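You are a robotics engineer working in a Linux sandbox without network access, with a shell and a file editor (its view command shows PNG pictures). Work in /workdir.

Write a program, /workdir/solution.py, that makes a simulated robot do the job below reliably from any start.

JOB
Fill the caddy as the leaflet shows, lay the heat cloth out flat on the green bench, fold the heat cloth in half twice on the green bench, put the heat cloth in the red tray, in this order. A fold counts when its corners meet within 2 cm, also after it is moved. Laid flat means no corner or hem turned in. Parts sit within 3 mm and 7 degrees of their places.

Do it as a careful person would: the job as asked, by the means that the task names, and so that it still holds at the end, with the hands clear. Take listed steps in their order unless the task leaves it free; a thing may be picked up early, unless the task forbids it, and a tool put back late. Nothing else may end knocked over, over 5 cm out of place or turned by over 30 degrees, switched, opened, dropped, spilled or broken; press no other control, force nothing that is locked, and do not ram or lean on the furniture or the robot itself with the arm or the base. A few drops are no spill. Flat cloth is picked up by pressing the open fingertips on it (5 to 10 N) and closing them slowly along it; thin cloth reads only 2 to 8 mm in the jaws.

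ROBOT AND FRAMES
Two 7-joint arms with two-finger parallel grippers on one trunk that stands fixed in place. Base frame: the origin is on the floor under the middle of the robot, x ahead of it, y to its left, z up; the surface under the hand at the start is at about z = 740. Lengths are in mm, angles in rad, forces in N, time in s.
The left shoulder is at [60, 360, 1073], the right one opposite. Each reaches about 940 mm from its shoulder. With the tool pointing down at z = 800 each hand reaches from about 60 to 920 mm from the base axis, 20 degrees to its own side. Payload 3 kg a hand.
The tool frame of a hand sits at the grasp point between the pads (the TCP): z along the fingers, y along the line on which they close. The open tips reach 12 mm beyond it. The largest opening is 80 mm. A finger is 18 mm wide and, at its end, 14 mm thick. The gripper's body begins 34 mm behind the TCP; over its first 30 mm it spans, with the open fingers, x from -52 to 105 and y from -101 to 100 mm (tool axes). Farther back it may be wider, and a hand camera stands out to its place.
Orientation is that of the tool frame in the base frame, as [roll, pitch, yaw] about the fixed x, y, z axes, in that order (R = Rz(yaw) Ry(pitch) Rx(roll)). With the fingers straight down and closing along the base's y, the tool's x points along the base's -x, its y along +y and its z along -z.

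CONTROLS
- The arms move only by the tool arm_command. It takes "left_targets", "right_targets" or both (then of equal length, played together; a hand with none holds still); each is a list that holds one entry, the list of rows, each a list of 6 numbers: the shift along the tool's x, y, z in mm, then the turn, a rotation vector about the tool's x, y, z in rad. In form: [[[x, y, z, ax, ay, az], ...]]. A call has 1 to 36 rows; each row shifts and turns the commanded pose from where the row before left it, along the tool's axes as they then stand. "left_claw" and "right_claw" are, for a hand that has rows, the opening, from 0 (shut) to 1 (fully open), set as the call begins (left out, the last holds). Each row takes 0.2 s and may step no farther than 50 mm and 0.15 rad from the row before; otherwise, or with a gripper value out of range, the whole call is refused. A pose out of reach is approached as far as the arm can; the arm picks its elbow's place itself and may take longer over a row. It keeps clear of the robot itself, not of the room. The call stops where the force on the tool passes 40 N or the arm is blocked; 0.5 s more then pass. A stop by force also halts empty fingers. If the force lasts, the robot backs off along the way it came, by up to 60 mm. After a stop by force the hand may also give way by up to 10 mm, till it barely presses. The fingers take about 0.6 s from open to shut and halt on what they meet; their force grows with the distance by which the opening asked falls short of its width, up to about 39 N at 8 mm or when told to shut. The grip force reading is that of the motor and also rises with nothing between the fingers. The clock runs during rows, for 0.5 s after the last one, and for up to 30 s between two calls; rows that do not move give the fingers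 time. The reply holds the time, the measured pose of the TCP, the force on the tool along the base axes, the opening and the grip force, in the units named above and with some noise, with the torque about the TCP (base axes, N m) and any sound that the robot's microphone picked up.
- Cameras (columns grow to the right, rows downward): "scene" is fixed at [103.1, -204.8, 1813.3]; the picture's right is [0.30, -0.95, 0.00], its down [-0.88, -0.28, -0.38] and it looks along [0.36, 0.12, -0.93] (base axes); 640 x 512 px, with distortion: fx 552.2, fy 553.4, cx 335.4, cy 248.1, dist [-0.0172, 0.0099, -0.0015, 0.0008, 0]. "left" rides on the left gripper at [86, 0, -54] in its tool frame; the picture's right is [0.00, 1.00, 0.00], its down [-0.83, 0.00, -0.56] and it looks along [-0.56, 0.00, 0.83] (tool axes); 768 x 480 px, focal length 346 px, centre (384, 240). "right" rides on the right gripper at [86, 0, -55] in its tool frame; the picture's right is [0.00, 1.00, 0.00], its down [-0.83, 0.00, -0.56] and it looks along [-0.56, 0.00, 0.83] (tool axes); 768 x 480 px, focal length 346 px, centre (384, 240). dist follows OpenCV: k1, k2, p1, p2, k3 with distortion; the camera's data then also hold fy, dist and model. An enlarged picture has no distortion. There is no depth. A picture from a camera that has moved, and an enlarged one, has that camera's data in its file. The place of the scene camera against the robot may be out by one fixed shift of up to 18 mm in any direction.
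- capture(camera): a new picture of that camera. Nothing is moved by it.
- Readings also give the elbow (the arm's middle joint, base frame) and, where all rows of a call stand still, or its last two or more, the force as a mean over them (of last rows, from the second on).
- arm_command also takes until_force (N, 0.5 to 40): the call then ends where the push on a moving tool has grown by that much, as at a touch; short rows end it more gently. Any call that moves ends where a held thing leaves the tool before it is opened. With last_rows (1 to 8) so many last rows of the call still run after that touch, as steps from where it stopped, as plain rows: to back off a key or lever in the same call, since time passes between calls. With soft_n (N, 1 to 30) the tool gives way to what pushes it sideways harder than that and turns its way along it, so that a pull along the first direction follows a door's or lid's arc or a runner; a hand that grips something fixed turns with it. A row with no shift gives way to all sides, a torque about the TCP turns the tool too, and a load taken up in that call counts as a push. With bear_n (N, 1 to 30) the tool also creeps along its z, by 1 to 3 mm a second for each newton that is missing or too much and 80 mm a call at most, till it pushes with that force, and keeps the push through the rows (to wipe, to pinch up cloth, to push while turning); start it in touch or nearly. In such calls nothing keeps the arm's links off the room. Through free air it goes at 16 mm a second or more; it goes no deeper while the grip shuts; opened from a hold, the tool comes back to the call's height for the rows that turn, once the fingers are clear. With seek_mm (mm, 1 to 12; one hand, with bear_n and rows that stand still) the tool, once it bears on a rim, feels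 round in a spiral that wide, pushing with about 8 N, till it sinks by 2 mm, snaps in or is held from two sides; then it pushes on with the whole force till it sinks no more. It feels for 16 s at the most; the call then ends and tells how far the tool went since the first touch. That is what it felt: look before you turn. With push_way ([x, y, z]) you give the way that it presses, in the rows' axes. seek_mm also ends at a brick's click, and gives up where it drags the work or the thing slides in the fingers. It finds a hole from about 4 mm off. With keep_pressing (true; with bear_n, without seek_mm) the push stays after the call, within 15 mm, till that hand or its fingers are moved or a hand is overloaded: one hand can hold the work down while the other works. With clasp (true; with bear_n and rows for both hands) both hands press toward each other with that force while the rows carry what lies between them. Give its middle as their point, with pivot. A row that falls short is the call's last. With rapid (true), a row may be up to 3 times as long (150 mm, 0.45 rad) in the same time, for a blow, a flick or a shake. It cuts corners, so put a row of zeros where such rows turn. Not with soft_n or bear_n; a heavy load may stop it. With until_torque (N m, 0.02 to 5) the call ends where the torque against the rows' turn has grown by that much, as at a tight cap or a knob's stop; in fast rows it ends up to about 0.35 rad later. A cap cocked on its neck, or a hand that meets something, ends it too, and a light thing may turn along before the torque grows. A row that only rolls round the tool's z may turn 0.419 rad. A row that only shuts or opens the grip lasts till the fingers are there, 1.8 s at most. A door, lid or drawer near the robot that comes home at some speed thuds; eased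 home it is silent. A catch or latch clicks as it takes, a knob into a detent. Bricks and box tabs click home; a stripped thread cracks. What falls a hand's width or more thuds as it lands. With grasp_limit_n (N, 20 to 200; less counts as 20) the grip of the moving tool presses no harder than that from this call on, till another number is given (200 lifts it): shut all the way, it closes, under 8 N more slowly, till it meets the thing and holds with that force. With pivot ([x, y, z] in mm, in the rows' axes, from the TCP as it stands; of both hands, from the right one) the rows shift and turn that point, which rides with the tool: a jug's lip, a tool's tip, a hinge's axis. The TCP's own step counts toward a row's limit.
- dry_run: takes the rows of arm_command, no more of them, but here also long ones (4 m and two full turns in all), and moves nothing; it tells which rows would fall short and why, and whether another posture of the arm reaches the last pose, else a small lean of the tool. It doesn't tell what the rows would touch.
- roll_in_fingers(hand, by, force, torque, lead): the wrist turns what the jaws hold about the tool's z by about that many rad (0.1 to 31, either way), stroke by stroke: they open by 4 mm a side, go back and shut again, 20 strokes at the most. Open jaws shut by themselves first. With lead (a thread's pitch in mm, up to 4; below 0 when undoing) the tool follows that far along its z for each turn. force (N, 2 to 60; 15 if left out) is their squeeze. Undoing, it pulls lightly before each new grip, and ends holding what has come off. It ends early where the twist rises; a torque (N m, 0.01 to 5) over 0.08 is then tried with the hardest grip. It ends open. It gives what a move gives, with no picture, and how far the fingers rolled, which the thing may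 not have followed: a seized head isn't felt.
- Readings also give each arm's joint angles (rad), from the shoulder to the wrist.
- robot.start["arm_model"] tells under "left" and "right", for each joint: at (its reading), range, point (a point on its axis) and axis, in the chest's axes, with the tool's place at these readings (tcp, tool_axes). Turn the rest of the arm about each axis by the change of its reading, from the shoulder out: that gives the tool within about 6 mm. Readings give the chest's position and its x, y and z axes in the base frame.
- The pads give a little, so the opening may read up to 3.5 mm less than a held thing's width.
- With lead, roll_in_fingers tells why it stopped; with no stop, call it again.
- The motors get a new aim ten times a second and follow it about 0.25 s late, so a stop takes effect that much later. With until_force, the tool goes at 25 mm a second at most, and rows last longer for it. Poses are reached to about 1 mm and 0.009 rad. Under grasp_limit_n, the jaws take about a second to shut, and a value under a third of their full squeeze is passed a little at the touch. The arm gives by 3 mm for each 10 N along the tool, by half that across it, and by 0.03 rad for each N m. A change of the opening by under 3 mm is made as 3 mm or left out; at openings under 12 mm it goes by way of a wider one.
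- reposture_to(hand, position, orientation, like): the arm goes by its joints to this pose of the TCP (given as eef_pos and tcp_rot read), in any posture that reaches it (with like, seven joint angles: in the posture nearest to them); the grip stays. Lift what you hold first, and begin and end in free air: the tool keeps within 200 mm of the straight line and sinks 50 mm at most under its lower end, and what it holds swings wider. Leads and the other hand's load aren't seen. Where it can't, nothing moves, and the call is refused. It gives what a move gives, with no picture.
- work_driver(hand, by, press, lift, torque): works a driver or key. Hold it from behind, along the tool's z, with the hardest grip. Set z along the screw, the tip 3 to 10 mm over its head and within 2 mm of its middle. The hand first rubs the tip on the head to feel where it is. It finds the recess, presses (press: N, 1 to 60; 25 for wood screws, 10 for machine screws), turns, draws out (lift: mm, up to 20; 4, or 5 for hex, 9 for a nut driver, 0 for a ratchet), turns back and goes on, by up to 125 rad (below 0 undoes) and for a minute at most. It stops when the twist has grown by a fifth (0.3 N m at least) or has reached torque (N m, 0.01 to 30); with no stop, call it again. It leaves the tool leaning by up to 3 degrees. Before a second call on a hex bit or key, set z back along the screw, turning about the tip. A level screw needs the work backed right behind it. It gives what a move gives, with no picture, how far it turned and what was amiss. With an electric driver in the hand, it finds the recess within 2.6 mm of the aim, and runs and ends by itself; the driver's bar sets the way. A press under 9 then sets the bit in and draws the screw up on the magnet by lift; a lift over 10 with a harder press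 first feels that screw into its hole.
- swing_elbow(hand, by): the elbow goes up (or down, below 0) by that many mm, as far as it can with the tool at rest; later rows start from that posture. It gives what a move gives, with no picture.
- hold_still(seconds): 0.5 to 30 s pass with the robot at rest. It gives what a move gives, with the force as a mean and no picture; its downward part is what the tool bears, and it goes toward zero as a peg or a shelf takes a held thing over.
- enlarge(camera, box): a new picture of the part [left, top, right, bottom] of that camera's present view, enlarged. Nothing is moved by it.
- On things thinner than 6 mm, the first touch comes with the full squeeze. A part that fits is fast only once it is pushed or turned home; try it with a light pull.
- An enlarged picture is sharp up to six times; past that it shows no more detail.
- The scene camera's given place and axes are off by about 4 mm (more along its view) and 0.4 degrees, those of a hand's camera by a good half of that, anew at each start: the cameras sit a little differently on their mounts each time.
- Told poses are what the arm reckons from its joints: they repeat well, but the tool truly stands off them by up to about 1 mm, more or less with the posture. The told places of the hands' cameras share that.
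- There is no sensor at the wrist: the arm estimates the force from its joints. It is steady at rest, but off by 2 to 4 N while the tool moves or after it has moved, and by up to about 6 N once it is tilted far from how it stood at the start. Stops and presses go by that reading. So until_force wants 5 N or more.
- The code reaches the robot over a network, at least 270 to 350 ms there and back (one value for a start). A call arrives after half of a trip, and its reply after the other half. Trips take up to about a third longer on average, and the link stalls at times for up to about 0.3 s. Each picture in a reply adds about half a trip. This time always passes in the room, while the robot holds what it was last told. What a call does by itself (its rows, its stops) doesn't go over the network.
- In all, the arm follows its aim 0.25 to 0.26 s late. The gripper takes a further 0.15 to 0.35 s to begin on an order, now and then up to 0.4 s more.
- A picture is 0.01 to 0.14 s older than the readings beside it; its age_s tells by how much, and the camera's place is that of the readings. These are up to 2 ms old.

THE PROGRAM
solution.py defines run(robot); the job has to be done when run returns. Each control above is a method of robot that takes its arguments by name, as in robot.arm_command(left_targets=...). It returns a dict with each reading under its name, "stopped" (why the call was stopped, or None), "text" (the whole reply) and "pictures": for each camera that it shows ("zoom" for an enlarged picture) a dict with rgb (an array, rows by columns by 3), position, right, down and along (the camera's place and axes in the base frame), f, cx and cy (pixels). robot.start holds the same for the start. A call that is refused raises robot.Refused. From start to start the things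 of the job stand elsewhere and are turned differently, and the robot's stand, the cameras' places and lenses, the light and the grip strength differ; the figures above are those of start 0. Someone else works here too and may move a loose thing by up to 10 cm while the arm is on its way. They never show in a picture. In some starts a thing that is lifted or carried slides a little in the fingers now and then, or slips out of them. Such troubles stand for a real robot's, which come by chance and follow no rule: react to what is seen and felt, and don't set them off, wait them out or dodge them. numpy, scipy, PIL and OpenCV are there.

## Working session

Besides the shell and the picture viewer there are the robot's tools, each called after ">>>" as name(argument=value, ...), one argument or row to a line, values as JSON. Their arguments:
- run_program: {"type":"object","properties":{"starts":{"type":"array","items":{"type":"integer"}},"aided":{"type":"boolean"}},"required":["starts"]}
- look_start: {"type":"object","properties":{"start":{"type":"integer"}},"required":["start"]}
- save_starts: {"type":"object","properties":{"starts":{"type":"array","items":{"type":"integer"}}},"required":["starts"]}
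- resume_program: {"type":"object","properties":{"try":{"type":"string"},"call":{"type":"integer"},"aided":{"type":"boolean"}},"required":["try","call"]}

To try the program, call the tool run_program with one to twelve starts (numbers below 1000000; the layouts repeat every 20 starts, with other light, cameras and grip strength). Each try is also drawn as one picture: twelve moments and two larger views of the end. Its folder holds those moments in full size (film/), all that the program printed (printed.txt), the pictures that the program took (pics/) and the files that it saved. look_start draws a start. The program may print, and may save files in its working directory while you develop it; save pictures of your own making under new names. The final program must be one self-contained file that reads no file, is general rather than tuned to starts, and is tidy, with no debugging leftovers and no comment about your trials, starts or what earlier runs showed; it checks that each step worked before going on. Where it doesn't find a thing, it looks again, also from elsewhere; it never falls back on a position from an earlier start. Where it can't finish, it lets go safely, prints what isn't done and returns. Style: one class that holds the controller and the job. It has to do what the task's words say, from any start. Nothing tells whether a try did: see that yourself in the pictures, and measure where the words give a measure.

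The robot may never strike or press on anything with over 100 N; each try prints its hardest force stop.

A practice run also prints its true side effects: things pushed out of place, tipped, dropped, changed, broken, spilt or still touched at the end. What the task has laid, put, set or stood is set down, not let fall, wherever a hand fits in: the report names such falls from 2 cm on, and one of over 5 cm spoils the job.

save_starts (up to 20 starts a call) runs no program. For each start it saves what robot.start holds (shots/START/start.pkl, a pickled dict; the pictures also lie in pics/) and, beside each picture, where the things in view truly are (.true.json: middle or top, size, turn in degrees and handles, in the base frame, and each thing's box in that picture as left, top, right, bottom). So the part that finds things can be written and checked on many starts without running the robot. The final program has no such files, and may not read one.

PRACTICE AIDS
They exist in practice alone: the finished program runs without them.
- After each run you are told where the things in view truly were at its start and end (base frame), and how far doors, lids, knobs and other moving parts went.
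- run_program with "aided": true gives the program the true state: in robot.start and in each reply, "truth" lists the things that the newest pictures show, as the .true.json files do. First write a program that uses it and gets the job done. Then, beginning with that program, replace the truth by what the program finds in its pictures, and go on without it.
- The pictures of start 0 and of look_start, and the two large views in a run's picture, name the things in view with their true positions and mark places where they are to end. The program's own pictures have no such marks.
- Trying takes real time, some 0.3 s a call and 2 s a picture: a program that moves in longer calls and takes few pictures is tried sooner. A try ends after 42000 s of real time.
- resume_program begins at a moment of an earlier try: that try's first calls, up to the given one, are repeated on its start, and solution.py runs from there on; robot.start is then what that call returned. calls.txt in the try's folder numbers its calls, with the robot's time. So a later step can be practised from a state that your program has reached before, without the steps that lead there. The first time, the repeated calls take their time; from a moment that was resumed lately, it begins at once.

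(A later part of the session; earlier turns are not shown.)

>>> run_program(
  starts=[604,605,606,607,608,609,610,611,612,613,614,615],
  aided=false,
)

```text
start 604: the program ran to its end; ended at 781 s after 354 calls; force stops 0; side effects: none; picture: runs/171_start604/film.png
truly, at the start (base frame, mm): wooden caddy middle [451.0, 182.0, 757.0], turned 85.0 degrees; green stringer tube middle [710.0, 236.0, 797.0], turned -69.0 degrees; red stringer tube middle [616.0, 190.0, 797.0], turned -118.0 degrees; blue stringer tube middle [639.0, 236.0, 797.0], turned -107.0 degrees; black stringer tube middle [556.0, 89.0, 797.0], turned -58.0 degrees; short candle middle [382.0, 335.0, 779.0], turned -106.0 degrees; short candle middle [522.0, 311.0, 779.0], turned -74.0 degrees; candle block middle [358.0, 236.0, 765.0], turned 84.0 degrees; glue bottle middle [470.0, 465.0, 784.0], turned 47.0 degrees; heat cloth middle [550.0, -50.0, 760.0], its own corners [[518.0, 44.0, 748.0], [477.0, -81.0, 742.0], [569.0, -206.0, 741.0], [650.0, 24.0, 741.0]], 32% lying open; green bench top [670.0, -57.0, 740.0], turned 90.0 degrees; kit tray top [540.0, -435.0, 744.0], turned -90.0 degrees; red tray middle [540.0, -435.0, 755.0], turned -90.0 degrees; leaflet middle [847.0, 226.0, 873.0], turned -92.0 degrees
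truly, at the end (base frame, mm): wooden caddy middle [452.0, 180.0, 757.0], turned 85.0 degrees; green stringer tube middle [431.0, 245.0, 805.0], turned -70.0 degrees; red stringer tube middle [418.0, 120.0, 805.0], turned -119.0 degrees; blue stringer tube middle [426.0, 203.0, 805.0], turned -107.0 degrees; black stringer tube middle [423.0, 161.0, 805.0], turned -58.0 degrees; short candle middle [478.0, 158.0, 787.0], turned -136.0 degrees; short candle middle [474.0, 118.0, 787.0], turned -74.0 degrees; candle block middle [482.0, 196.0, 773.0], turned 85.0 degrees; glue bottle middle [486.0, 236.0, 792.0], turned 47.0 degrees; heat cloth middle [544.0, -441.0, 748.0], its own corners [[620.0, -359.0, 753.0], [618.0, -358.0, 745.0], [618.0, -358.0, 747.0], [624.0, -361.0, 748.0]], 26% lying open; green bench top [670.0, -57.0, 740.0], turned 90.0 degrees; kit tray top [540.0, -438.0, 744.0], turned -90.0 degrees; red tray middle [540.0, -438.0, 755.0], turned -90.0 degrees

start 605: the program ran to its end; ended at 959 s after 404 calls; force stops 0; side effects: none; picture: runs/171_start605/film.png
truly, at the start (base frame, mm): wooden caddy middle [531.0, 165.0, 757.0], turned 81.0 degrees; green stringer tube middle [609.0, 420.0, 797.0], turned -71.0 degrees; red stringer tube middle [620.0, 305.0, 797.0], turned -116.0 degrees; blue stringer tube middle [691.0, 158.0, 797.0], turned -70.0 degrees; black stringer tube middle [665.0, 112.0, 797.0], turned -74.0 degrees; short candle middle [464.0, 464.0, 779.0], turned -91.0 degrees; short candle middle [431.0, 255.0, 779.0], turned -122.0 degrees; candle block middle [650.0, 478.0, 765.0], turned 20.0 degrees; glue bottle middle [556.0, 418.0, 784.0], turned -143.0 degrees; heat cloth middle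 [563.0, -28.0, 759.0], its own corners [[559.0, 71.0, 750.0], [470.0, -29.0, 741.0], [527.0, -171.0, 741.0], [660.0, -26.0, 741.0]], 38% lying open; green bench top [670.0, -7.0, 740.0], turned 90.0 degrees; kit tray top [540.0, -385.0, 744.0], turned -90.0 degrees; red tray middle [540.0, -385.0, 755.0], turned -90.0 degrees; leaflet middle [833.0, 195.0, 873.0], turned -88.0 degrees
truly, at the end (base frame, mm): wooden caddy middle [531.0, 162.0, 757.0], turned 80.0 degrees; green stringer tube middle [514.0, 229.0, 805.0], turned -71.0 degrees; red stringer tube middle [492.0, 105.0, 805.0], turned -116.0 degrees; blue stringer tube middle [507.0, 187.0, 805.0], turned -70.0 degrees; black stringer tube middle [500.0, 146.0, 805.0], turned -75.0 degrees; short candle middle [548.0, 99.0, 787.0], turned -96.0 degrees; short candle middle [555.0, 139.0, 787.0], turned -123.0 degrees; candle block middle [561.0, 177.0, 773.0], turned -10.0 degrees; glue bottle middle [568.0, 216.0, 792.0], turned -143.0 degrees; heat cloth middle [535.0, -375.0, 749.0], its own corners [[611.0, -294.0, 750.0], [606.0, -287.0, 745.0], [600.0, -287.0, 747.0], [614.0, -292.0, 748.0]], 26% lying open; green bench top [670.0, -7.0, 740.0], turned 90.0 degrees; kit tray top [540.0, -381.0, 744.0], turned -90.0 degrees; red tray middle [540.0, -381.0, 755.0], turned -90.0 degrees

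start 606: the program ran to its end; ended at 3523 s after 1435 calls; force stops 2, the hardest at 59 N; side effects: none; picture: runs/171_start606/film.png
truly, at the start (base frame, mm): wooden caddy middle [446.0, 227.0, 757.0], turned -84.0 degrees; green stringer tube middle [590.0, 392.0, 797.0], turned -123.0 degrees; red stringer tube middle [572.0, 202.0, 797.0], turned -84.0 degrees; blue stringer tube middle [609.0, 295.0, 797.0], turned -84.0 degrees; black stringer tube middle [630.0, 222.0, 797.0], turned -128.0 degrees; short candle middle [399.0, 441.0, 779.0], turned -66.0 degrees; short candle middle [312.0, 361.0, 779.0], turned -79.0 degrees; candle block middle [590.0, 520.0, 765.0], turned -145.0 degrees; glue bottle middle [324.0, 151.0, 784.0], turned 113.0 degrees; heat cloth middle [581.0, -35.0, 758.0], its own corners [[565.0, 28.0, 741.0], [535.0, -104.0, 752.0], [598.0, -187.0, 741.0], [690.0, 71.0, 741.0]], 37% lying open; green bench top [620.0, -7.0, 740.0], turned 90.0 degrees; leaflet middle [806.0, 271.0, 873.0], turned -97.0 degrees; red tray middle [490.0, -385.0, 755.0], turned -90.0 degrees
truly, at the end (base frame, mm): wooden caddy middle [447.0, 228.0, 757.0], turned -85.0 degrees; green stringer tube middle [480.0, 168.0, 805.0], turned -122.0 degrees; red stringer tube middle [469.0, 294.0, 805.0], turned -84.0 degrees; blue stringer tube middle [477.0, 210.0, 805.0], turned -86.0 degrees; black stringer tube middle [473.0, 252.0, 805.0], turned -129.0 degrees; short candle middle [416.0, 245.0, 787.0], turned -120.0 degrees; short candle middle [413.0, 285.0, 787.0], turned 142.0 degrees; candle block middle [421.0, 207.0, 773.0], turned -174.0 degrees; glue bottle middle [423.0, 165.0, 792.0], turned 113.0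 degrees; heat cloth middle [483.0, -393.0, 748.0], its own corners [[554.0, -303.0, 750.0], [561.0, -312.0, 752.0], [558.0, -309.0, 756.0], [553.0, -304.0, 745.0]], 26% lying open; green bench top [620.0, -7.0, 740.0], turned 90.0 degrees; kit tray top [490.0, -389.0, 744.0], turned -90.0 degrees; red tray middle [490.0, -389.0, 755.0], turned -90.0 degrees
A fold did not come out true. Spreading the cloth anew.
A fold did not come out true. Spreading the cloth anew.
A fold did not come out true. Spreading the cloth anew.
A fold did not come out true. Spreading the cloth anew.

start 607: the program ran to its end; ended at 1906 s after 786 calls; force stops 0; side effects: none; picture: runs/171_start607/film.png
truly, at the start (base frame, mm): wooden caddy middle [425.0, 160.0, 757.0], turned -64.0 degrees; green stringer tube middle [485.0, 374.0, 797.0], turned -62.0 degrees; red stringer tube middle [593.0, 285.0, 797.0], turned -114.0 degrees; blue stringer tube middle [574.0, 229.0, 797.0], turned -60.0 degrees; black stringer tube middle [553.0, 113.0, 797.0], turned -92.0 degrees; short candle middle [424.0, 359.0, 779.0], turned -79.0 degrees; short candle middle [279.0, 314.0, 779.0], turned -125.0 degrees; candle block middle [618.0, 75.0, 765.0], turned 82.0 degrees; glue bottle middle [507.0, 304.0, 784.0], turned 15.0 degrees; heat cloth middle [498.0, -114.0, 763.0], its own corners [[503.0, -33.0, 741.0], [423.0, -134.0, 741.0], [492.0, -257.0, 741.0], [569.0, -38.0, 741.0]], 26% lying open; green bench top [570.0, -57.0, 740.0], turned 90.0 degrees; kit tray top [440.0, -435.0, 744.0], turned -90.0 degrees; leaflet middle [774.0, 292.0, 873.0], turned -85.0 degrees; red tray middle [440.0, -435.0, 755.0], turned -90.0 degrees
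truly, at the end (base frame, mm): wooden caddy middle [422.0, 163.0, 757.0], turned -65.0 degrees; green stringer tube middle [474.0, 118.0, 805.0], turned -63.0 degrees; red stringer tube middle [421.0, 232.0, 805.0], turned -114.0 degrees; blue stringer tube middle [457.0, 156.0, 805.0], turned -60.0 degrees; black stringer tube middle [438.0, 194.0, 805.0], turned -93.0 degrees; short candle middle [388.0, 168.0, 787.0], turned -119.0 degrees; short candle middle [372.0, 205.0, 787.0], turned 139.0 degrees; candle block middle [404.0, 134.0, 773.0], turned 115.0 degrees; glue bottle middle [422.0, 96.0, 792.0], turned 15.0 degrees; heat cloth middle [448.0, -443.0, 748.0], its own corners [[538.0, -373.0, 749.0], [541.0, -379.0, 745.0], [540.0, -378.0, 752.0], [539.0, -373.0, 751.0]], 26% lying open; green bench top [570.0, -57.0, 740.0], turned 90.0 degrees; kit tray top [440.0, -435.0, 744.0], turned -90.0 degrees; red tray middle [440.0, -435.0, 755.0], turned -90.0 degrees; leaflet middle [774.0, 292.0, 873.0], turned -85.0 degrees
A fold did not come out true. Spreading the cloth anew.
A fold did not come out true. Spreading the cloth anew.

start 608: the program ran to its end; ended at 3633 s after 1534 calls; force stops 3, the hardest at 55 N; side effects: none; picture: runs/171_start608/film.png
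truly, at the start (base frame, mm): wooden caddy middle [492.0, 326.0, 757.0], turned -89.0 degrees; green stringer tube middle [668.0, 486.0, 797.0], turned -87.0 degrees; red stringer tube middle [721.0, 427.0, 797.0], turned -87.0 degrees; blue stringer tube middle [665.0, 398.0, 797.0], turned -61.0 degrees; black stringer tube middle [650.0, 316.0, 797.0], turned -108.0 degrees; short candle middle [441.0, 580.0, 779.0], turned -115.0 degrees; short candle middle [352.0, 464.0, 779.0], turned -64.0 degrees; candle block middle [693.0, 231.0, 765.0], turned -144.0 degrees; glue bottle middle [551.0, 538.0, 784.0], turned -169.0 degrees; heat cloth middle [561.0, 25.0, 758.0], its own corners [[534.0, 115.0, 741.0], [492.0, -28.0, 741.0], [585.0, -119.0, 741.0], [669.0, 106.0, 741.0]], 33% lying open; green bench top [670.0, 93.0, 740.0], turned 90.0 degrees; kit tray top [540.0, -285.0, 744.0], turned -90.0 degrees; red tray middle [540.0, -285.0, 755.0], turned -90.0 degrees; leaflet middle [862.0, 405.0, 873.0], turned -86.0 degrees
truly, at the end (base frame, mm): wooden caddy middle [492.0, 329.0, 757.0], turned -89.0 degrees; green stringer tube middle [520.0, 267.0, 805.0], turned -86.0 degrees; red stringer tube middle [518.0, 393.0, 805.0], turned -86.0 degrees; blue stringer tube middle [521.0, 308.0, 805.0], turned -61.0 degrees; black stringer tube middle [519.0, 351.0, 805.0], turned -107.0 degrees; short candle middle [462.0, 389.0, 787.0], turned -112.0 degrees; short candle middle [464.0, 348.0, 787.0], turned -155.0 degrees; candle block middle [464.0, 310.0, 773.0], turned -179.0 degrees; glue bottle middle [466.0, 269.0, 792.0], turned -168.0 degrees; heat cloth middle [536.0, -283.0, 749.0], its own corners [[603.0, -194.0, 747.0], [606.0, -194.0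, 745.0], [612.0, -201.0, 762.0], [614.0, -202.0, 746.0]], 26% lying open; green bench top [670.0, 93.0, 740.0], turned 90.0 degrees; kit tray top [541.0, -288.0, 744.0], turned -90.0 degrees; red tray middle [541.0, -288.0, 755.0], turned -90.0 degrees
A fold did not come out true. Spreading the cloth anew.
A fold did not come out true. Spreading the cloth anew.
A fold did not come out true. Spreading the cloth anew.
A fold did not come out true. Spreading the cloth anew.

start 609: the program ran to its end; ended at 797 s after 361 calls; force stops 0; side effects: none; picture: runs/171_start609/film.png
truly, at the start (base frame, mm): wooden caddy middle [580.0, 441.0, 757.0], turned 126.0 degrees; green stringer tube middle [741.0, 433.0, 797.0], turned -65.0 degrees; red stringer tube middle [730.0, 391.0, 797.0], turned -91.0 degrees; blue stringer tube middle [643.0, 192.0, 797.0], turned -107.0 degrees; black stringer tube middle [755.0, 119.0, 797.0], turned -72.0 degrees; short candle middle [447.0, 496.0, 779.0], turned -93.0 degrees; short candle middle [440.0, 378.0, 779.0], turned -80.0 degrees; candle block middle [577.0, 227.0, 765.0], turned -7.0 degrees; glue bottle middle [508.0, 84.0, 784.0], turned -35.0 degrees; heat cloth middle [610.0, 59.0, 759.0], its own corners [[569.0, 108.0, 741.0], [542.0, 26.0, 744.0], [646.0, -66.0, 741.0], [699.0, 174.0, 741.0]], 32% lying open; green bench top [720.0, 43.0, 740.0], turned 90.0 degrees; kit tray top [590.0, -335.0, 744.0], turned -90.0 degrees; red tray middle [590.0, -335.0, 755.0], turned -90.0 degrees
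truly, at the end (base frame, mm): wooden caddy middle [581.0, 439.0, 757.0], turned 125.0 degrees; green stringer tube middle [521.0, 475.0, 805.0], turned -65.0 degrees; red stringer tube middle [593.0, 372.0, 805.0], turned -91.0 degrees; blue stringer tube middle [545.0, 441.0, 805.0], turned -108.0 degrees; black stringer tube middle [570.0, 407.0, 805.0], turned -72.0 degrees; short candle middle [614.0, 439.0, 787.0], turned -142.0 degrees; short candle middle [637.0, 406.0, 787.0], turned -77.0 degrees; candle block middle [593.0, 470.0, 773.0], turned 35.0 degrees; glue bottle middle [569.0, 505.0, 792.0], turned 3.0 degrees; heat cloth middle [588.0, -339.0, 749.0], its own corners [[664.0, -255.0, 756.0], [661.0, -256.0, 745.0], [656.0, -255.0, 747.0], [664.0, -256.0, 754.0]], 25% lying open; green bench top [720.0, 43.0, 740.0], turned 90.0 degrees; kit tray top [590.0, -336.0, 744.0], turned -90.0 degrees; red tray middle [590.0, -336.0, 755.0], turned -90.0 degrees

start 610: the program ran to its end; ended at 1095 s after 460 calls; force stops 1, the hardest at 53 N; side effects: none; picture: runs/171_start610/film.png
truly, at the start (base frame, mm): wooden caddy middle [469.0, 394.0, 757.0], turned 88.0 degrees; green stringer tube middle [564.0, 405.0, 797.0], turned -91.0 degrees; red stringer tube middle [566.0, 348.0, 797.0], turned -87.0 degrees; blue stringer tube middle [515.0, 185.0, 797.0], turned -56.0 degrees; black stringer tube middle [507.0, 238.0, 797.0], turned -64.0 degrees; short candle middle [290.0, 386.0, 779.0], turned -112.0 degrees; short candle middle [366.0, 433.0, 779.0], turned -116.0 degrees; candle block middle [412.0, 204.0, 765.0], turned -146.0 degrees; glue bottle middle [269.0, 276.0, 784.0], turned 101.0 degrees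; heat cloth middle [508.0, -64.0, 759.0], its own corners [[496.0, -2.0, 741.0], [446.0, -122.0, 747.0], [509.0, -206.0, 741.0], [565.0, 8.0, 741.0]], 30% lying open; green bench top [570.0, -7.0, 740.0], turned 90.0 degrees; kit tray top [440.0, -385.0, 744.0], turned -90.0 degrees; leaflet middle [708.0, 362.0, 873.0], turned -87.0 degrees
truly, at the end (base frame, mm): wooden caddy middle [468.0, 384.0, 757.0], turned 88.0 degrees; green stringer tube middle [442.0, 448.0, 805.0], turned -95.0 degrees; red stringer tube middle [437.0, 322.0, 805.0], turned -88.0 degrees; blue stringer tube middle [440.0, 406.0, 805.0], turned -59.0 degrees; black stringer tube middle [439.0, 364.0, 805.0], turned -61.0 degrees; short candle middle [493.0, 323.0, 787.0], turned -112.0 degrees; short candle middle [494.0, 364.0, 787.0], turned -115.0 degrees; candle block middle [497.0, 401.0, 773.0], turned 178.0 degrees; glue bottle middle [499.0, 443.0, 792.0], turned 144.0 degrees; heat cloth middle [448.0, -392.0, 747.0], its own corners [[539.0, -324.0, 752.0], [532.0, -318.0, 750.0], [534.0, -322.0, 749.0], [539.0, -326.0, 745.0]], 26% lying open; green bench top [570.0, -7.0, 740.0], turned 90.0 degrees; kit tray top [441.0, -384.0, 744.0], turned -90.0 degrees; red tray middle [441.0, -384.0, 755.0], turned -90.0 degrees; leaflet middle [708.0, 362.0, 873.0], turned -87.0 degrees

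start 611: the program ran to its end; ended at 1029 s after 433 calls; force stops 0; side effects: none; picture: runs/171_start611/film.png
truly, at the start (base frame, mm): wooden caddy middle [476.0, 293.0, 757.0], turned -123.0 degrees; green stringer tube middle [583.0, 456.0, 797.0], turned -56.0 degrees; red stringer tube middle [595.0, 357.0, 797.0], turned -89.0 degrees; blue stringer tube middle [632.0, 309.0, 797.0], turned -107.0 degrees; black stringer tube middle [658.0, 125.0, 797.0], turned -72.0 degrees; short candle middle [480.0, 460.0, 779.0], turned -117.0 degrees; short candle middle [384.0, 448.0, 779.0], turned -62.0 degrees; candle block middle [486.0, 511.0, 765.0], turned 169.0 degrees; glue bottle middle [303.0, 305.0, 784.0], turned 95.0 degrees; heat cloth middle [565.0, -33.0, 759.0], its own corners [[544.0, 47.0, 741.0], [512.0, -82.0, 743.0], [588.0, -185.0, 741.0], [664.0, 34.0, 741.0]], 37% lying open; green bench top [620.0, 43.0, 740.0], turned 90.0 degrees; kit tray top [490.0, -335.0, 744.0], turned -90.0 degrees; leaflet middle [787.0, 378.0, 873.0], turned -83.0 degrees; red tray middle [490.0, -335.0, 755.0], turned -90.0 degrees
truly, at the end (base frame, mm): wooden caddy middle [480.0, 295.0, 757.0], turned -125.0 degrees; green stringer tube middle [466.0, 226.0, 805.0], turned -55.0 degrees; red stringer tube middle [540.0, 330.0, 805.0], turned -89.0 degrees; blue stringer tube middle [491.0, 261.0, 805.0], turned -103.0 degrees; black stringer tube middle [515.0, 295.0, 805.0], turned -72.0 degrees; short candle middle [468.0, 326.0, 787.0], turned -178.0 degrees; short candle middle [491.0, 360.0, 787.0], turned -70.0 degrees; candle block middle [446.0, 296.0, 773.0], turned 145.0 degrees; glue bottle middle [422.0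, 261.0, 792.0], turned -42.0 degrees; heat cloth middle [484.0, -328.0, 747.0], its own corners [[564.0, -247.0, 746.0], [559.0, -244.0, 749.0], [554.0, -240.0, 748.0], [561.0, -246.0, 745.0]], 26% lying open; green bench top [620.0, 43.0, 740.0], turned 90.0 degrees; kit tray top [491.0, -333.0, 744.0], turned -90.0 degrees; red tray middle [491.0, -333.0, 755.0], turned -90.0 degrees

start 612: the program ran to its end; ended at 1027 s after 439 calls; force stops 3, the hardest at 48 N; side effects: none; picture: runs/171_start612/film.png
truly, at the start (base frame, mm): wooden caddy middle [472.0, 296.0, 757.0], turned -10.0 degrees; green stringer tube middle [581.0, 469.0, 797.0], turned -111.0 degrees; red stringer tube middle [610.0, 372.0, 797.0], turned -72.0 degrees; blue stringer tube middle [611.0, 309.0, 797.0], turned -105.0 degrees; black stringer tube middle [620.0, 246.0, 797.0], turned -100.0 degrees; short candle middle [458.0, 559.0, 779.0], turned -105.0 degrees; short candle middle [402.0, 422.0, 779.0], turned -64.0 degrees; candle block middle [449.0, 185.0, 765.0], turned 178.0 degrees; glue bottle middle [509.0, 158.0, 784.0], turned -104.0 degrees; heat cloth middle [556.0, -5.0, 760.0], its own corners [[575.0, 80.0, 741.0], [473.0, -22.0, 741.0], [504.0, -140.0, 741.0], [664.0, 49.0, 769.0]], 31% lying open; green bench top [620.0, 43.0, 740.0], turned 90.0 degrees; kit tray top [490.0, -335.0, 744.0], turned -90.0 degrees; red tray middle [490.0, -335.0, 755.0], turned -90.0 degrees; leaflet middle [751.0, 258.0, 873.0], turned -91.0 degrees
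truly, at the end (base frame, mm): wooden caddy middle [472.0, 296.0, 757.0], turned -10.0 degrees; green stringer tube middle [539.0, 314.0, 805.0], turned -111.0 degrees; red stringer tube middle [415.0, 336.0, 805.0], turned -73.0 degrees; blue stringer tube middle [497.0, 321.0, 805.0], turned -105.0 degrees; black stringer tube middle [456.0, 328.0, 805.0], turned -101.0 degrees; short candle middle [408.0, 279.0, 787.0], turned -101.0 degrees; short candle middle [448.0, 271.0, 787.0], turned -100.0 degrees; candle block middle [486.0, 266.0, 773.0], turned -11.0 degrees; glue bottle middle [527.0, 259.0, 792.0], turned -104.0 degrees; heat cloth middle [484.0, -328.0, 747.0], its own corners [[559.0, -243.0, 746.0], [558.0, -243.0, 753.0], [553.0, -242.0, 753.0], [557.0, -242.0, 745.0]], 26% lying open; green bench top [620.0, 43.0, 740.0], turned 90.0 degrees; kit tray top [490.0, -332.0, 744.0], turned -90.0 degrees; red tray middle [490.0, -332.0, 755.0], turned -90.0 degrees; leaflet middle [751.0, 258.0, 873.0], turned -91.0 degrees

start 613: the program ran to its end; ended at 2189 s after 871 calls; force stops 3, the hardest at 66 N; side effects: none; picture: runs/171_start613/film.png
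truly, at the start (base frame, mm): wooden caddy middle [434.0, 157.0, 757.0], turned -64.0 degrees; green stringer tube middle [513.0, 323.0, 797.0], turned -61.0 degrees; red stringer tube middle [577.0, 330.0, 797.0], turned -77.0 degrees; blue stringer tube middle [555.0, 254.0, 797.0], turned -76.0 degrees; black stringer tube middle [595.0, 169.0, 797.0], turned -117.0 degrees; short candle middle [292.0, 378.0, 779.0], turned -63.0 degrees; short candle middle [433.0, 374.0, 779.0], turned -110.0 degrees; candle block middle [311.0, 76.0, 765.0], turned -175.0 degrees; glue bottle middle [300.0, 159.0, 784.0], turned -57.0 degrees; heat cloth middle [472.0, -73.0, 758.0], its own corners [[408.0, 42.0, 742.0], [391.0, -91.0, 744.0], [483.0, -220.0, 741.0], [561.0, 18.0, 741.0]], 36% lying open; green bench top [570.0, -57.0, 740.0], turned 90.0 degrees; kit tray top [440.0, -435.0, 744.0], turned -90.0 degrees; leaflet middle [757.0, 215.0, 873.0], turned -94.0 degrees; red tray middle [440.0, -435.0, 755.0], turned -90.0 degrees
truly, at the end (base frame, mm): wooden caddy middle [436.0, 156.0, 757.0], turned -66.0 degrees; green stringer tube middle [488.0, 110.0, 805.0], turned -63.0 degrees; red stringer tube middle [436.0, 225.0, 805.0], turned -77.0 degrees; blue stringer tube middle [471.0, 148.0, 805.0], turned -78.0 degrees; black stringer tube middle [453.0, 186.0, 805.0], turned -120.0 degrees; short candle middle [385.0, 199.0, 787.0], turned -156.0 degrees; short candle middle [403.0, 162.0, 787.0], turned -105.0 degrees; candle block middle [418.0, 128.0, 773.0], turned 114.0 degrees; glue bottle middle [434.0, 89.0, 792.0], turned -57.0 degrees; heat cloth middle [443.0, -444.0, 748.0], its own corners [[533.0, -375.0, 753.0], [534.0, -379.0,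 751.0], [530.0, -375.0, 760.0], [527.0, -372.0, 759.0]], 26% lying open; green bench top [570.0, -57.0, 740.0], turned 90.0 degrees; kit tray top [441.0, -434.0, 744.0], turned -90.0 degrees; red tray middle [441.0, -434.0, 755.0], turned -90.0 degrees; leaflet middle [757.0, 215.0, 873.0], turned -94.0 degrees
A fold did not come out true. Spreading the cloth anew.
A fold did not come out true. Spreading the cloth anew.

start 614: the program ran to its end; ended at 6042 s after 2352 calls; force stops 2, the hardest at 52 N; side effects: none; picture: runs/171_start614/film.png
truly, at the start (base frame, mm): wooden caddy middle [509.0, 473.0, 757.0], turned 88.0 degrees; green stringer tube middle [600.0, 277.0, 797.0], turned -82.0 degrees; red stringer tube middle [542.0, 294.0, 797.0], turned -83.0 degrees; blue stringer tube middle [666.0, 150.0, 797.0], turned -113.0 degrees; black stringer tube middle [661.0, 247.0, 797.0], turned -76.0 degrees; short candle middle [417.0, 464.0, 779.0], turned -115.0 degrees; short candle middle [429.0, 338.0, 779.0], turned -78.0 degrees; candle block middle [605.0, 425.0, 765.0], turned 99.0 degrees; glue bottle middle [537.0, 239.0, 784.0], turned 91.0 degrees; heat cloth middle [547.0, -53.0, 759.0], its own corners [[515.0, 38.0, 748.0], [447.0, -61.0, 751.0], [546.0, -197.0, 741.0], [639.0, -23.0, 741.0]], 34% lying open; green bench top [670.0, -7.0, 740.0], turned 90.0 degrees; kit tray top [540.0, -385.0, 744.0], turned -90.0 degrees; red tray middle [540.0, -385.0, 755.0], turned -90.0 degrees; leaflet middle [850.0, 299.0, 873.0], turned -101.0 degrees
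truly, at the end (base frame, mm): wooden caddy middle [509.0, 471.0, 757.0], turned 88.0 degrees; red stringer tube middle [478.0, 409.0, 805.0], turned -85.0 degrees; short candle middle [536.0, 451.0, 787.0], turned 49.0 degrees; short candle middle [535.0, 410.0, 787.0], turned -79.0 degrees; heat cloth middle [504.0, -103.0, 742.0], its own corners [[654.0, 70.0, 755.0], [679.0, -253.0, 741.0], [348.0, -280.0, 741.0], [344.0, 37.0, 767.0]], 98% lying open; green bench top [670.0, -7.0, 740.0], turned 90.0 degrees; kit tray top [540.0, -390.0, 744.0], turned -90.0 degrees; red tray middle [540.0, -390.0, 755.0], turned -90.0 degrees
A fold did not come out true. Spreading the cloth anew.
A fold did not come out true. Spreading the cloth anew.
A fold did not come out true. Spreading the cloth anew.
Not done: lay out, fold and put away the cloth (the cloth would not lie flat and fold true).

start 615: the program ran to its end; ended at 881 s after 376 calls; force stops 1, the hardest at 55 N; side effects: none; picture: runs/171_start615/film.png
truly, at the start (base frame, mm): wooden caddy middle [396.0, 235.0, 757.0], turned -165.0 degrees; green stringer tube middle [642.0, 458.0, 797.0], turned -66.0 degrees; red stringer tube middle [553.0, 395.0, 797.0], turned -90.0 degrees; blue stringer tube middle [550.0, 313.0, 797.0], turned -81.0 degrees; black stringer tube middle [554.0, 253.0, 797.0], turned -112.0 degrees; short candle middle [328.0, 518.0, 779.0], turned -118.0 degrees; short candle middle [266.0, 372.0, 779.0], turned -93.0 degrees; candle block middle [416.0, 361.0, 765.0], turned -73.0 degrees; glue bottle middle [415.0, 455.0, 784.0], turned -114.0 degrees; heat cloth middle [448.0, 10.0, 760.0], its own corners [[416.0, 89.0, 767.0],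 [362.0, -9.0, 745.0], [439.0, -131.0, 741.0], [575.0, 85.0, 741.0]], 34% lying open; green bench top [570.0, 43.0, 740.0], turned 90.0 degrees; kit tray top [440.0, -335.0, 744.0], turned -90.0 degrees; leaflet middle [773.0, 340.0, 873.0], turned -91.0 degrees; red tray middle [440.0, -335.0, 755.0], turned -90.0 degrees
truly, at the end (base frame, mm): wooden caddy middle [396.0, 233.0, 757.0], turned -165.0 degrees; green stringer tube middle [343.0, 190.0, 805.0], turned -67.0 degrees; red stringer tube middle [465.0, 223.0, 805.0], turned -90.0 degrees; blue stringer tube middle [384.0, 200.0, 805.0], turned -80.0 degrees; black stringer tube middle [424.0, 212.0, 805.0], turned -110.0 degrees; short candle middle [447.0, 276.0, 787.0], turned -122.0 degrees; short candle middle [407.0, 266.0, 787.0], turned 5.0 degrees; candle block middle [371.0, 256.0, 773.0], turned -74.0 degrees; glue bottle middle [332.0, 244.0, 792.0], turned -113.0 degrees; heat cloth middle [445.0, -342.0, 747.0], its own corners [[532.0, -271.0, 750.0], [525.0, -264.0, 748.0], [533.0, -267.0, 747.0], [537.0, -276.0, 745.0]], 26% lying open; green bench top [570.0, 43.0, 740.0], turned 90.0 degrees; kit tray top [441.0, -333.0, 744.0], turned -90.0 degrees; red tray middle [441.0, -333.0, 755.0], turned -90.0 degrees; leaflet middle [773.0, 340.0, 873.0], turned -91.0 degrees
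```

```bash
cd /workdir; ls runs/171_start614 runs/171_start614/film; ls runs/171_start614/pics | wc -l; ls runs/171_start614/pics | head -8; head -c 1500 runs/171_start614/calls.txt; df -h /workdir | tail -1; cat runs/171_start614/pics/$(ls runs/171_start614/pics | tail -2 | head -1) | head -c 800
```

```text
runs/171_start614:
calls.txt
film
film.png
pics
printed.txt
solution.py

runs/171_start614/film:
00_0s.png
01_114s.png
02_232s.png
03_568s.png
04_978s.png
05_1493s.png
06_2041s.png
07_2788s.png
08_3433s.png
09_4221s.png
10_4927s.png
11_6042s.png
714
000_left.json
000_left.png
000_right.json
000_right.png
000_scene.json
000_scene.png
002_left.json
002_left.png
1 1.2 s hold_still
2 1.5 s capture
3 2.0 s capture
4 4.8 s arm_command
5 8.2 s arm_command
6 8.6 s capture
7 11.6 s arm_command
8 11.9 s capture
9 14.9 s arm_command
10 15.2 s capture
11 17.6 s arm_command
12 17.9 s capture
13 20.7 s arm_command
14 21.0 s capture
15 23.8 s arm_command
16 24.1 s capture
17 29.8 s arm_command
18 30.1 s enlarge
19 32.8 s arm_command
20 33.1 s enlarge
21 37.1 s arm_command
22 37.5 s enlarge
23 41.5 s arm_command
24 41.8 s enlarge
25 52.0 s dry_run
26 54.8 s arm_command
27 55.1 s enlarge
28 56.4 s arm_command
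29 58.3 s arm_command
30 59.7 s arm_command
31 62.7 s arm_command
32 63.0 s enlarge
33 65.0 s arm_command
34 66.6 s arm_command
35 69.7 s arm_command
36 70.9 s arm_command
37 72.5 s arm_command
38 74.1 s arm_command
39 75.5 s arm_command
40 76.4 s dry_run
41 80.0 s arm_command
42 80.3 s enlarge
43 81.6 s arm_command
44 83.4 s arm_command
45 84.8 s arm_command
46 88.6 s arm_command
47 89.0 s enlarge
48 91.0 s arm_command
49 92.7 s arm_command
50 95.7 s arm_command
51 97.1 s arm_command
52 98.7 s arm_command
53 100.3 s arm_command
54 101.7 s arm_command
55 102.6 s dry_run
56 105.8 s arm_command
57 106.1 s enlarge
58 107.4 s arm_command
59 109.2 s arm_command
60 110.7 s arm_command
61 112.1 s arm_command
62 114.2 s arm_command
63 120.8 s arm_command
64 121.1 s capture
65 124.1 s arm_command
66 124.4 s capture
67 127.4 s arm_command
68 127.7 s capture
69 130.1 s arm_command
70 130.4 s capture
71 133.2 s arm_command
72 133.5 s capture
73 136.3 s a/dev/vda        252G   32G   50G  39% /
{"position": [506.7, -72.9, 1230.0], "right": [-0.9395, 0.3425, -0.0005], "down": [0.3425, 0.9395, 0.0038], "along": [0.0018, 0.0034, -1.0], "f": 461.4, "cx": 385.3, "cy": 261.3, "age_s": 0.051}
```

View /workdir/runs/171_start614/film.png

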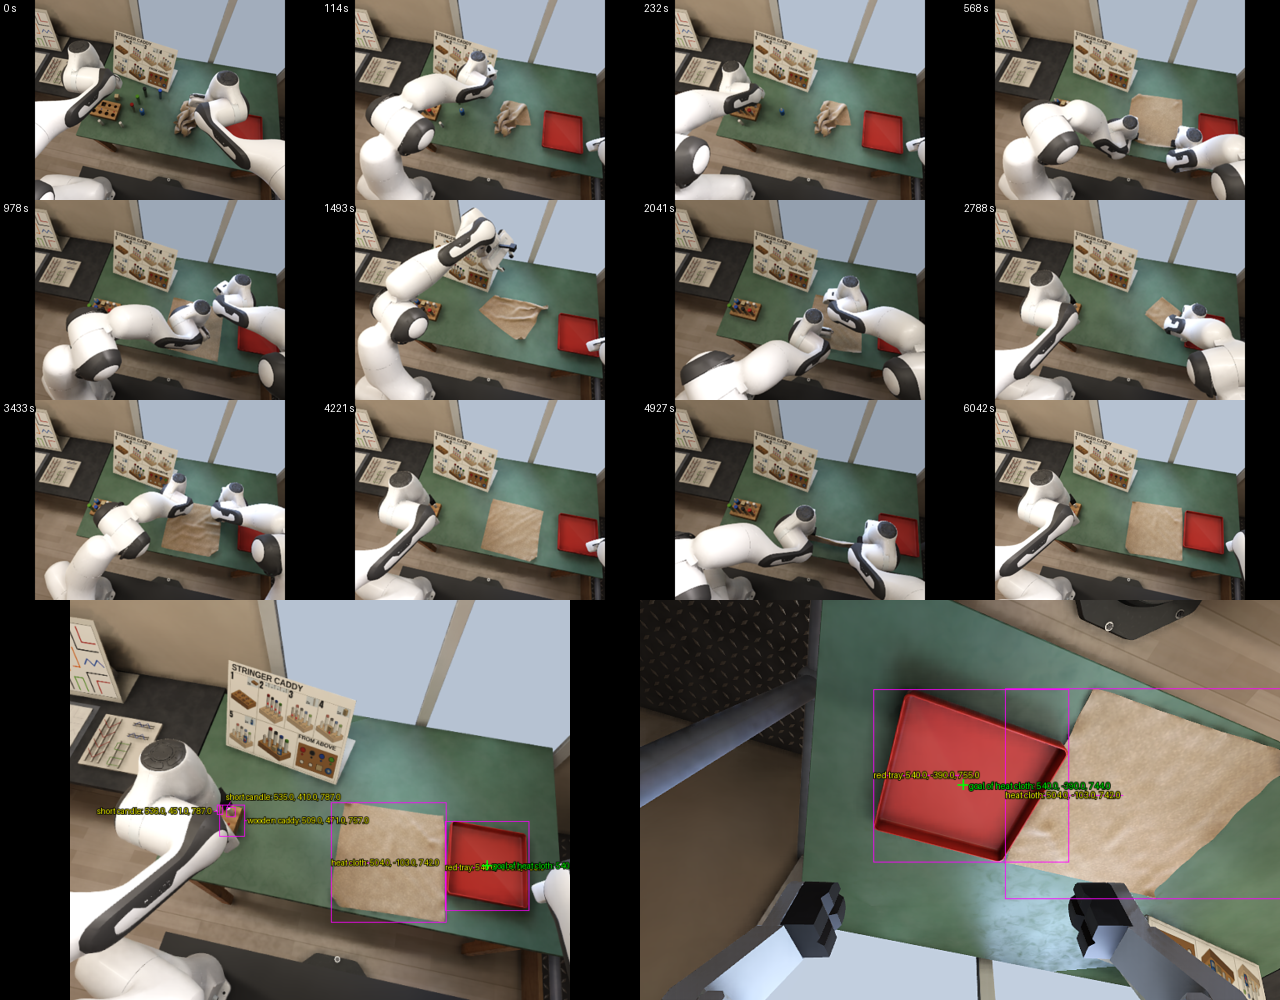

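View /workdir/runs/171_start608/film.png

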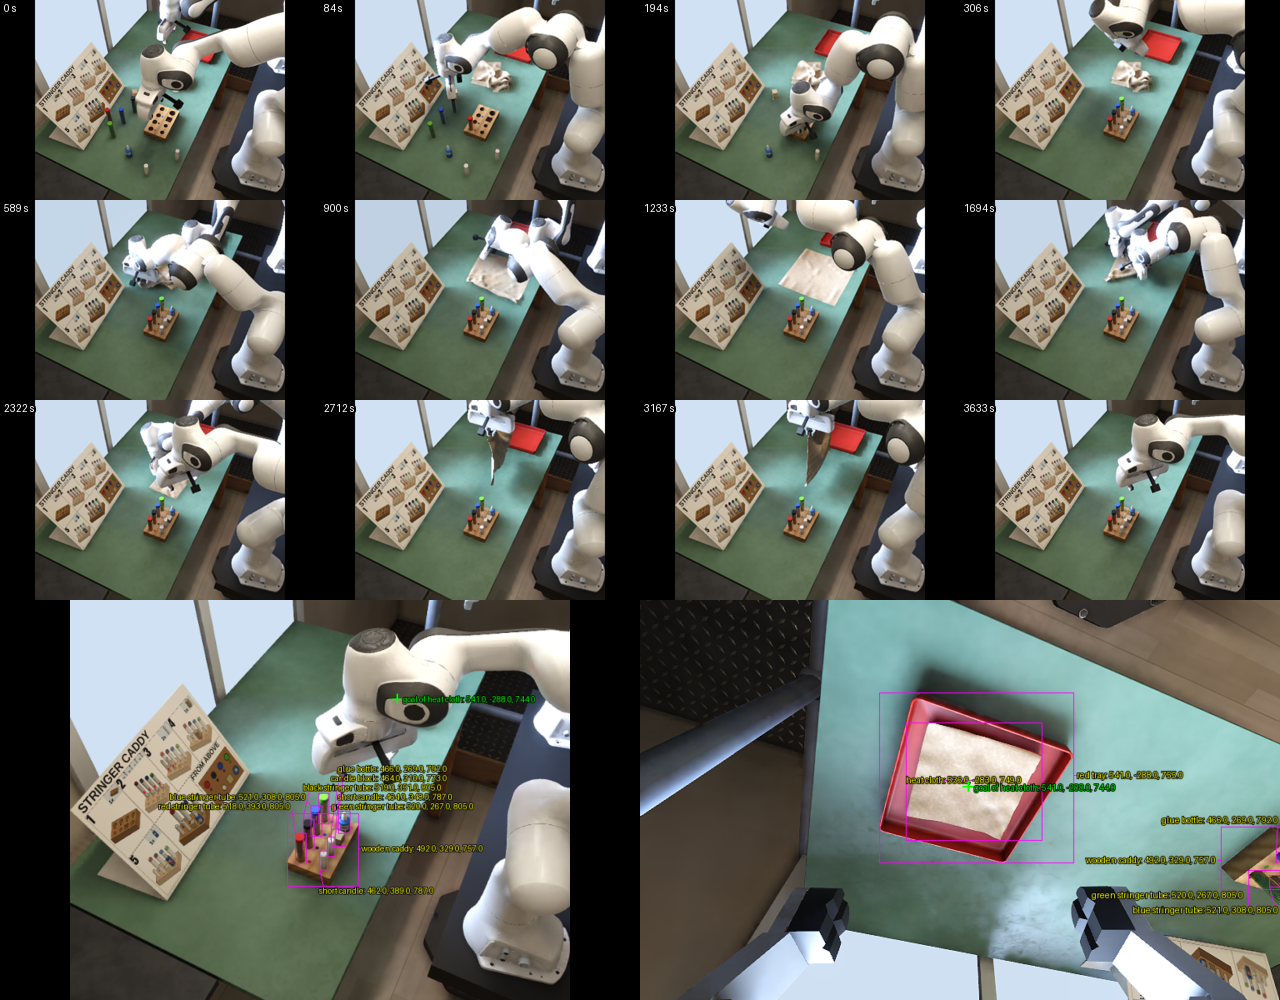

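```bash
cd /workdir
ls runs/171_start614/pics | sed -n 100,130p | tr '\n' ' '; cat dev/V.py; cat dev/G.py; sed -n 70,200p src/10_vision.py
```

```text
1142_zoom.png 1144_zoom.json 1144_zoom.png 1146_zoom.json 1146_zoom.png 115_zoom.json 115_zoom.png 1166_zoom.json 1166_zoom.png 1168_zoom.json 1168_zoom.png 1170_zoom.json 1170_zoom.png 1172_zoom.json 1172_zoom.png 1181_right.json 1181_right.png 1183_right.json 1183_right.png 1203_zoom.json 1203_zoom.png 1205_zoom.json 1205_zoom.png 1207_zoom.json 1207_zoom.png 1209_zoom.json 1209_zoom.png 1217_right.json 1217_right.png 1219_right.json 1219_right.png import sys,glob,pickle,time,os
sys.path.insert(0,'/workdir/dev')
for _f in sorted(glob.glob('/workdir/src/[123]*.py')): exec(open(_f).read())
np.set_printoptions(precision=2,suppress=True,linewidth=200)
def rundir(r): return sorted(glob.glob(f'/workdir/runs/{r}'))[-1] if glob.glob(f'/workdir/runs/{r}') else sorted(glob.glob(f'/workdir/runs/{r}*'))[-1]
def vload(r,n):
    d=pickle.load(open(f'{rundir(r)}/views/{n:03d}.pkl','rb')); p,A=d['told']
    v=make_view(dict(rgb=cv2.imdecode(d['png'],1),position=p,right=A[:,0],down=A[:,1],along=A[:,2],f=d['focal'],cx=d['centre'][0]+.5,cy=d['centre'][1]+.5),(d['pose'][:3],orientation(d['pose'])),d['width'])
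    v.cast=d['cast']; mount(v,d['err']); v.d=d; v.n=n; return v
def nviews(r): return len(glob.glob(f'{rundir(r)}/views/*.pkl'))
def sheet(ims,cols,W,name='/workdir/v/m.png'):
    ims=[cv2.resize(np.clip(i,0,255).astype(np.uint8),(W,int(i.shape[0]*W/i.shape[1])),interpolation=cv2.INTER_AREA) for i in ims]; H=max(i.shape[0] for i in ims)
    M=np.zeros((H*((len(ims)+cols-1)//cols),W*cols,3),np.uint8)
    for k,i in enumerate(ims): M[k//cols*H:k//cols*H+i.shape[0],k%cols*W:(k%cols+1)*W]=i if i.ndim==3 else i[...,None]
    cv2.imwrite(name,M[:,:,::-1])
def dots(im,px,col=(255,255,0),r=1):
    for p in np.reshape(px,(-1,2)): cv2.circle(im,(int(round(p[0])),int(round(p[1]))),r,col,-1)
    return im
def caption(im,t,s=0.9):
    im=np.ascontiguousarray(np.clip(im,0,255).astype(np.uint8)); cv2.putText(im,str(t),(5,int(28*s)),0,s,(255,255,0),2); return im
if __name__=='__main__':
    r=sys.argv[1]; ns=eval(f'list(range(1,{nviews(r)}+1))[{sys.argv[2]}]') if ':' in sys.argv[2] else [int(a) for a in sys.argv[2:]]
    V=[vload(r,n) for n in ns]; sheet([caption(v.rgb,f"{v.n} t{v.d['t']:.0f}") for v in V],int(os.environ.get('C',3)),int(os.environ.get('W',480)))
# G.py W C run:start:a-b ... -> cropped montage of steps
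import sys; exec(open('/workdir/dev/steps.py').read())
W,C=int(sys.argv[1]),int(sys.argv[2]); ims=[]
for a in sys.argv[3:]:
    r,s,n=a.split(':'); d=sorted(glob.glob(f'/workdir/runs/{r}_start{s}'))[-1]
    ns=[k for p in n.split(',') for k in (range(int(p.split('-')[0]),int(p.split('-')[1])+1) if '-' in p else [int(p)])]
    for k in ns:
        f=f'{d}/steps/{k:02d}.png'
        if not os.path.exists(f): ims.append(np.zeros((W,W,3))); continue
        im=cv2.imread(f)[...,::-1]; c=sload(f[:-3]+'pkl'); m=(c.outline.min(0)+c.outline.max(0))/2; x,y=c.px(m); h=int(os.environ.get('H',170))
        top=im[:26,:].copy(); im=np.pad(im,((200,200),(200,200),(0,0)))[y+200-h:y+200+h,x+200-h:x+200+h].copy()
        msk=(top.min(-1)>245)[:,:2*h]; im[:26][:,:msk.shape[1]][msk]=255
        cv2.putText(im,s,(4,2*h-6),0,0.7,(255,255,0),2); ims.append(im)
sheet(ims,C,W)
def wrap(angle, period=360):
    return (angle + period / 2) % period - period / 2


def norm(vector):
    return np.linalg.norm(vector, axis=-1)


def unit(vector):
    return vector / np.maximum(norm(vector), 1e-9)[..., None]


def across(vector):
    """The level vector turned a quarter turn to the left."""
    return np.stack([-vector[..., 1], vector[..., 0]], -1)


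def turned(points, angle):
    points = np.asarray(points, float)
    cos, sin = heading(angle)
    return points * cos + across(points) * sin


def placed(points, pose):
    """Points of a thing's own frame in the base frame, for its pose (x, y, angle)."""
    return turned(points, pose[2]) + np.asarray(pose[:2])


def at(points, height):
    points = np.asarray(points, float)[..., :2]
    return np.concatenate([points, np.broadcast_to(height, points.shape[:-1])[..., None]], -1)


def ring(radius, count=32, square=False):
    """Points on a circle or on a square (radius: a half side or two), and their outward normals."""
    if not square:
        normals = heading(np.arange(count) * 360 / count)
        return normals * radius, normals
    normals = np.repeat(heading(np.arange(4) * 90), count // 4, 0)
    along = np.tile(np.linspace(-0.85, 0.85, count // 4), 4)[:, None]
    return (normals + across(normals) * along) * radius, normals


def box(pose, low, high):
    """The corners of a rectangle that is given in a pose's own frame."""
    return placed([low, (high[0], low[1]), high, (low[0], high[1])], pose)


def gap(corners, points):
    """How far points lie outside a convex polygon, by its sides; negative inside."""
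    normals = unit(across(np.roll(corners, -1, 0) - corners))
    normals *= np.sign(((corners - corners.mean(0)) * normals).sum(1))[:, None]
    return (points[..., :2] @ normals.T - (corners * normals).sum(1)).max(-1)


def grid(low, high, step):
    xs, ys = np.arange(low[0], high[0], step), np.arange(low[1], high[1], step)
    return np.stack(np.meshgrid(xs, ys, indexing='ij'), -1).astype(float)


# ---------------------------------------------------------------- pictures

def tints(rgb):
    """Per pixel: log(red/green), log(blue/green) and log(green)."""
    log = np.log(cv2.GaussianBlur(rgb, (0, 0), 0.8) + 6)
    return np.dstack([log[..., 0] - log[..., 1], log[..., 2] - log[..., 1], log[..., 1]])


def make_view(picture, tool, opening):
    """A picture with its camera, and a mask of the pixels that the hand's own fingers leave free."""
    rgb = picture['rgb'].astype(np.float32)
    axes = np.stack([picture['right'], picture['down'], picture['along']], 1).astype(float)
    view = Record(rgb=rgb, tints=tints(rgb), told=(np.array(picture['position'], float), axes),
                  focal=picture['f'], centre=np.array([picture['cx'], picture['cy']]) - 0.5,
                  free=np.ones(rgb.shape[:2], np.float32), cast=None, maps={})
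    mount(view, np.zeros(6))
    section = [(-3, 15), (17, 15), (17, -7), (29, -23), (29, -40), (8, -40), (-3, -7)]
    for side in (-1, 1):
        finger = [(x, side * (opening / 2 + y), z) for x in (-13, 13) for y, z in section]
        hide(view, tool[0] + tool[1].apply(finger))
    return view


def hide(view, points):
    """Leave the part of a picture that a convex thing covers out of all measuring."""
    if ((points - view.position) @ view.axes[:, 2]).min() > 5:
        cv2.fillConvexPoly(view.free, cv2.convexHull(project(view, points).astype(np.int32)), 0)


def mount(view, error):
    """Set the camera's place from the told one and its mounting error (shift in mm, turn in rad)."""
    position, axes = view.told
    view.position = position + axes @ error[:3]
    view.axes = axes @ Rotation.from_rotvec(error[3:]).as_matrix()


def project(view, points):
    local = (points - view.position) @ view.axes
    return view.centre + view.focal * local[..., :2] / np.maximum(local[..., 2:], 1.0)


def unproject(view, pixels, height):
    """Where the rays through the pixels meet the level plane at that height."""
    rays = at((pixels - view.centre) / view.focal, 1.0) @ view.axes.T
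    reach = (height - view.position[2]) / np.minimum(rays[..., 2], -1e-3)
    return view.position[:2] + rays[..., :2] * reach[..., None]


def sample(view, image, points):
    """The image's values at points of the room; zero outside the picture."""
    pixels = project(view, points).astype(np.float32).reshape(-1, 2)
    padded = np.concatenate([pixels, np.zeros((-len(pixels) % 1024, 2), np.float32)])
    values = cv2.remap(image, padded.reshape(-1, 1024, 2), None, cv2.INTER_LINEAR)
    return values.reshape(len(padded), -1)[:len(pixels)].reshape(points.shape[:-1] + image.shape[2:])


def colour_cast(views):
    """The tints of the bench, which fills most of the work area, where it mirrors the sky least."""
    area = at(grid((380, -250), (700, 500), 6), BENCH)
    seen = np.concatenate([sample(v, v.tints, area)[sample(v, v.free, area) > 0.99] for v in views])
    rough = np.median(seen[seen[:, 0] < np.percentile(seen[:, 0], 40)], 0)
    seen = seen[(np.abs(seen - rough) < (0.15, 0.3, 9)).all(1)]
    return np.median(seen[seen[:, 1] < np.percentile(seen[:, 1], 30)], 0)


def coloured(view, name):
    """Per pixel, from 0 to 1, how well it has the named colour."""
    if name not in view.maps:
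        low, high = np.array(COLOURS[name]).T
        relative = view.tints - view.cast
        red, green, blue = np.moveaxis(view.rgb, -1, 0)
```

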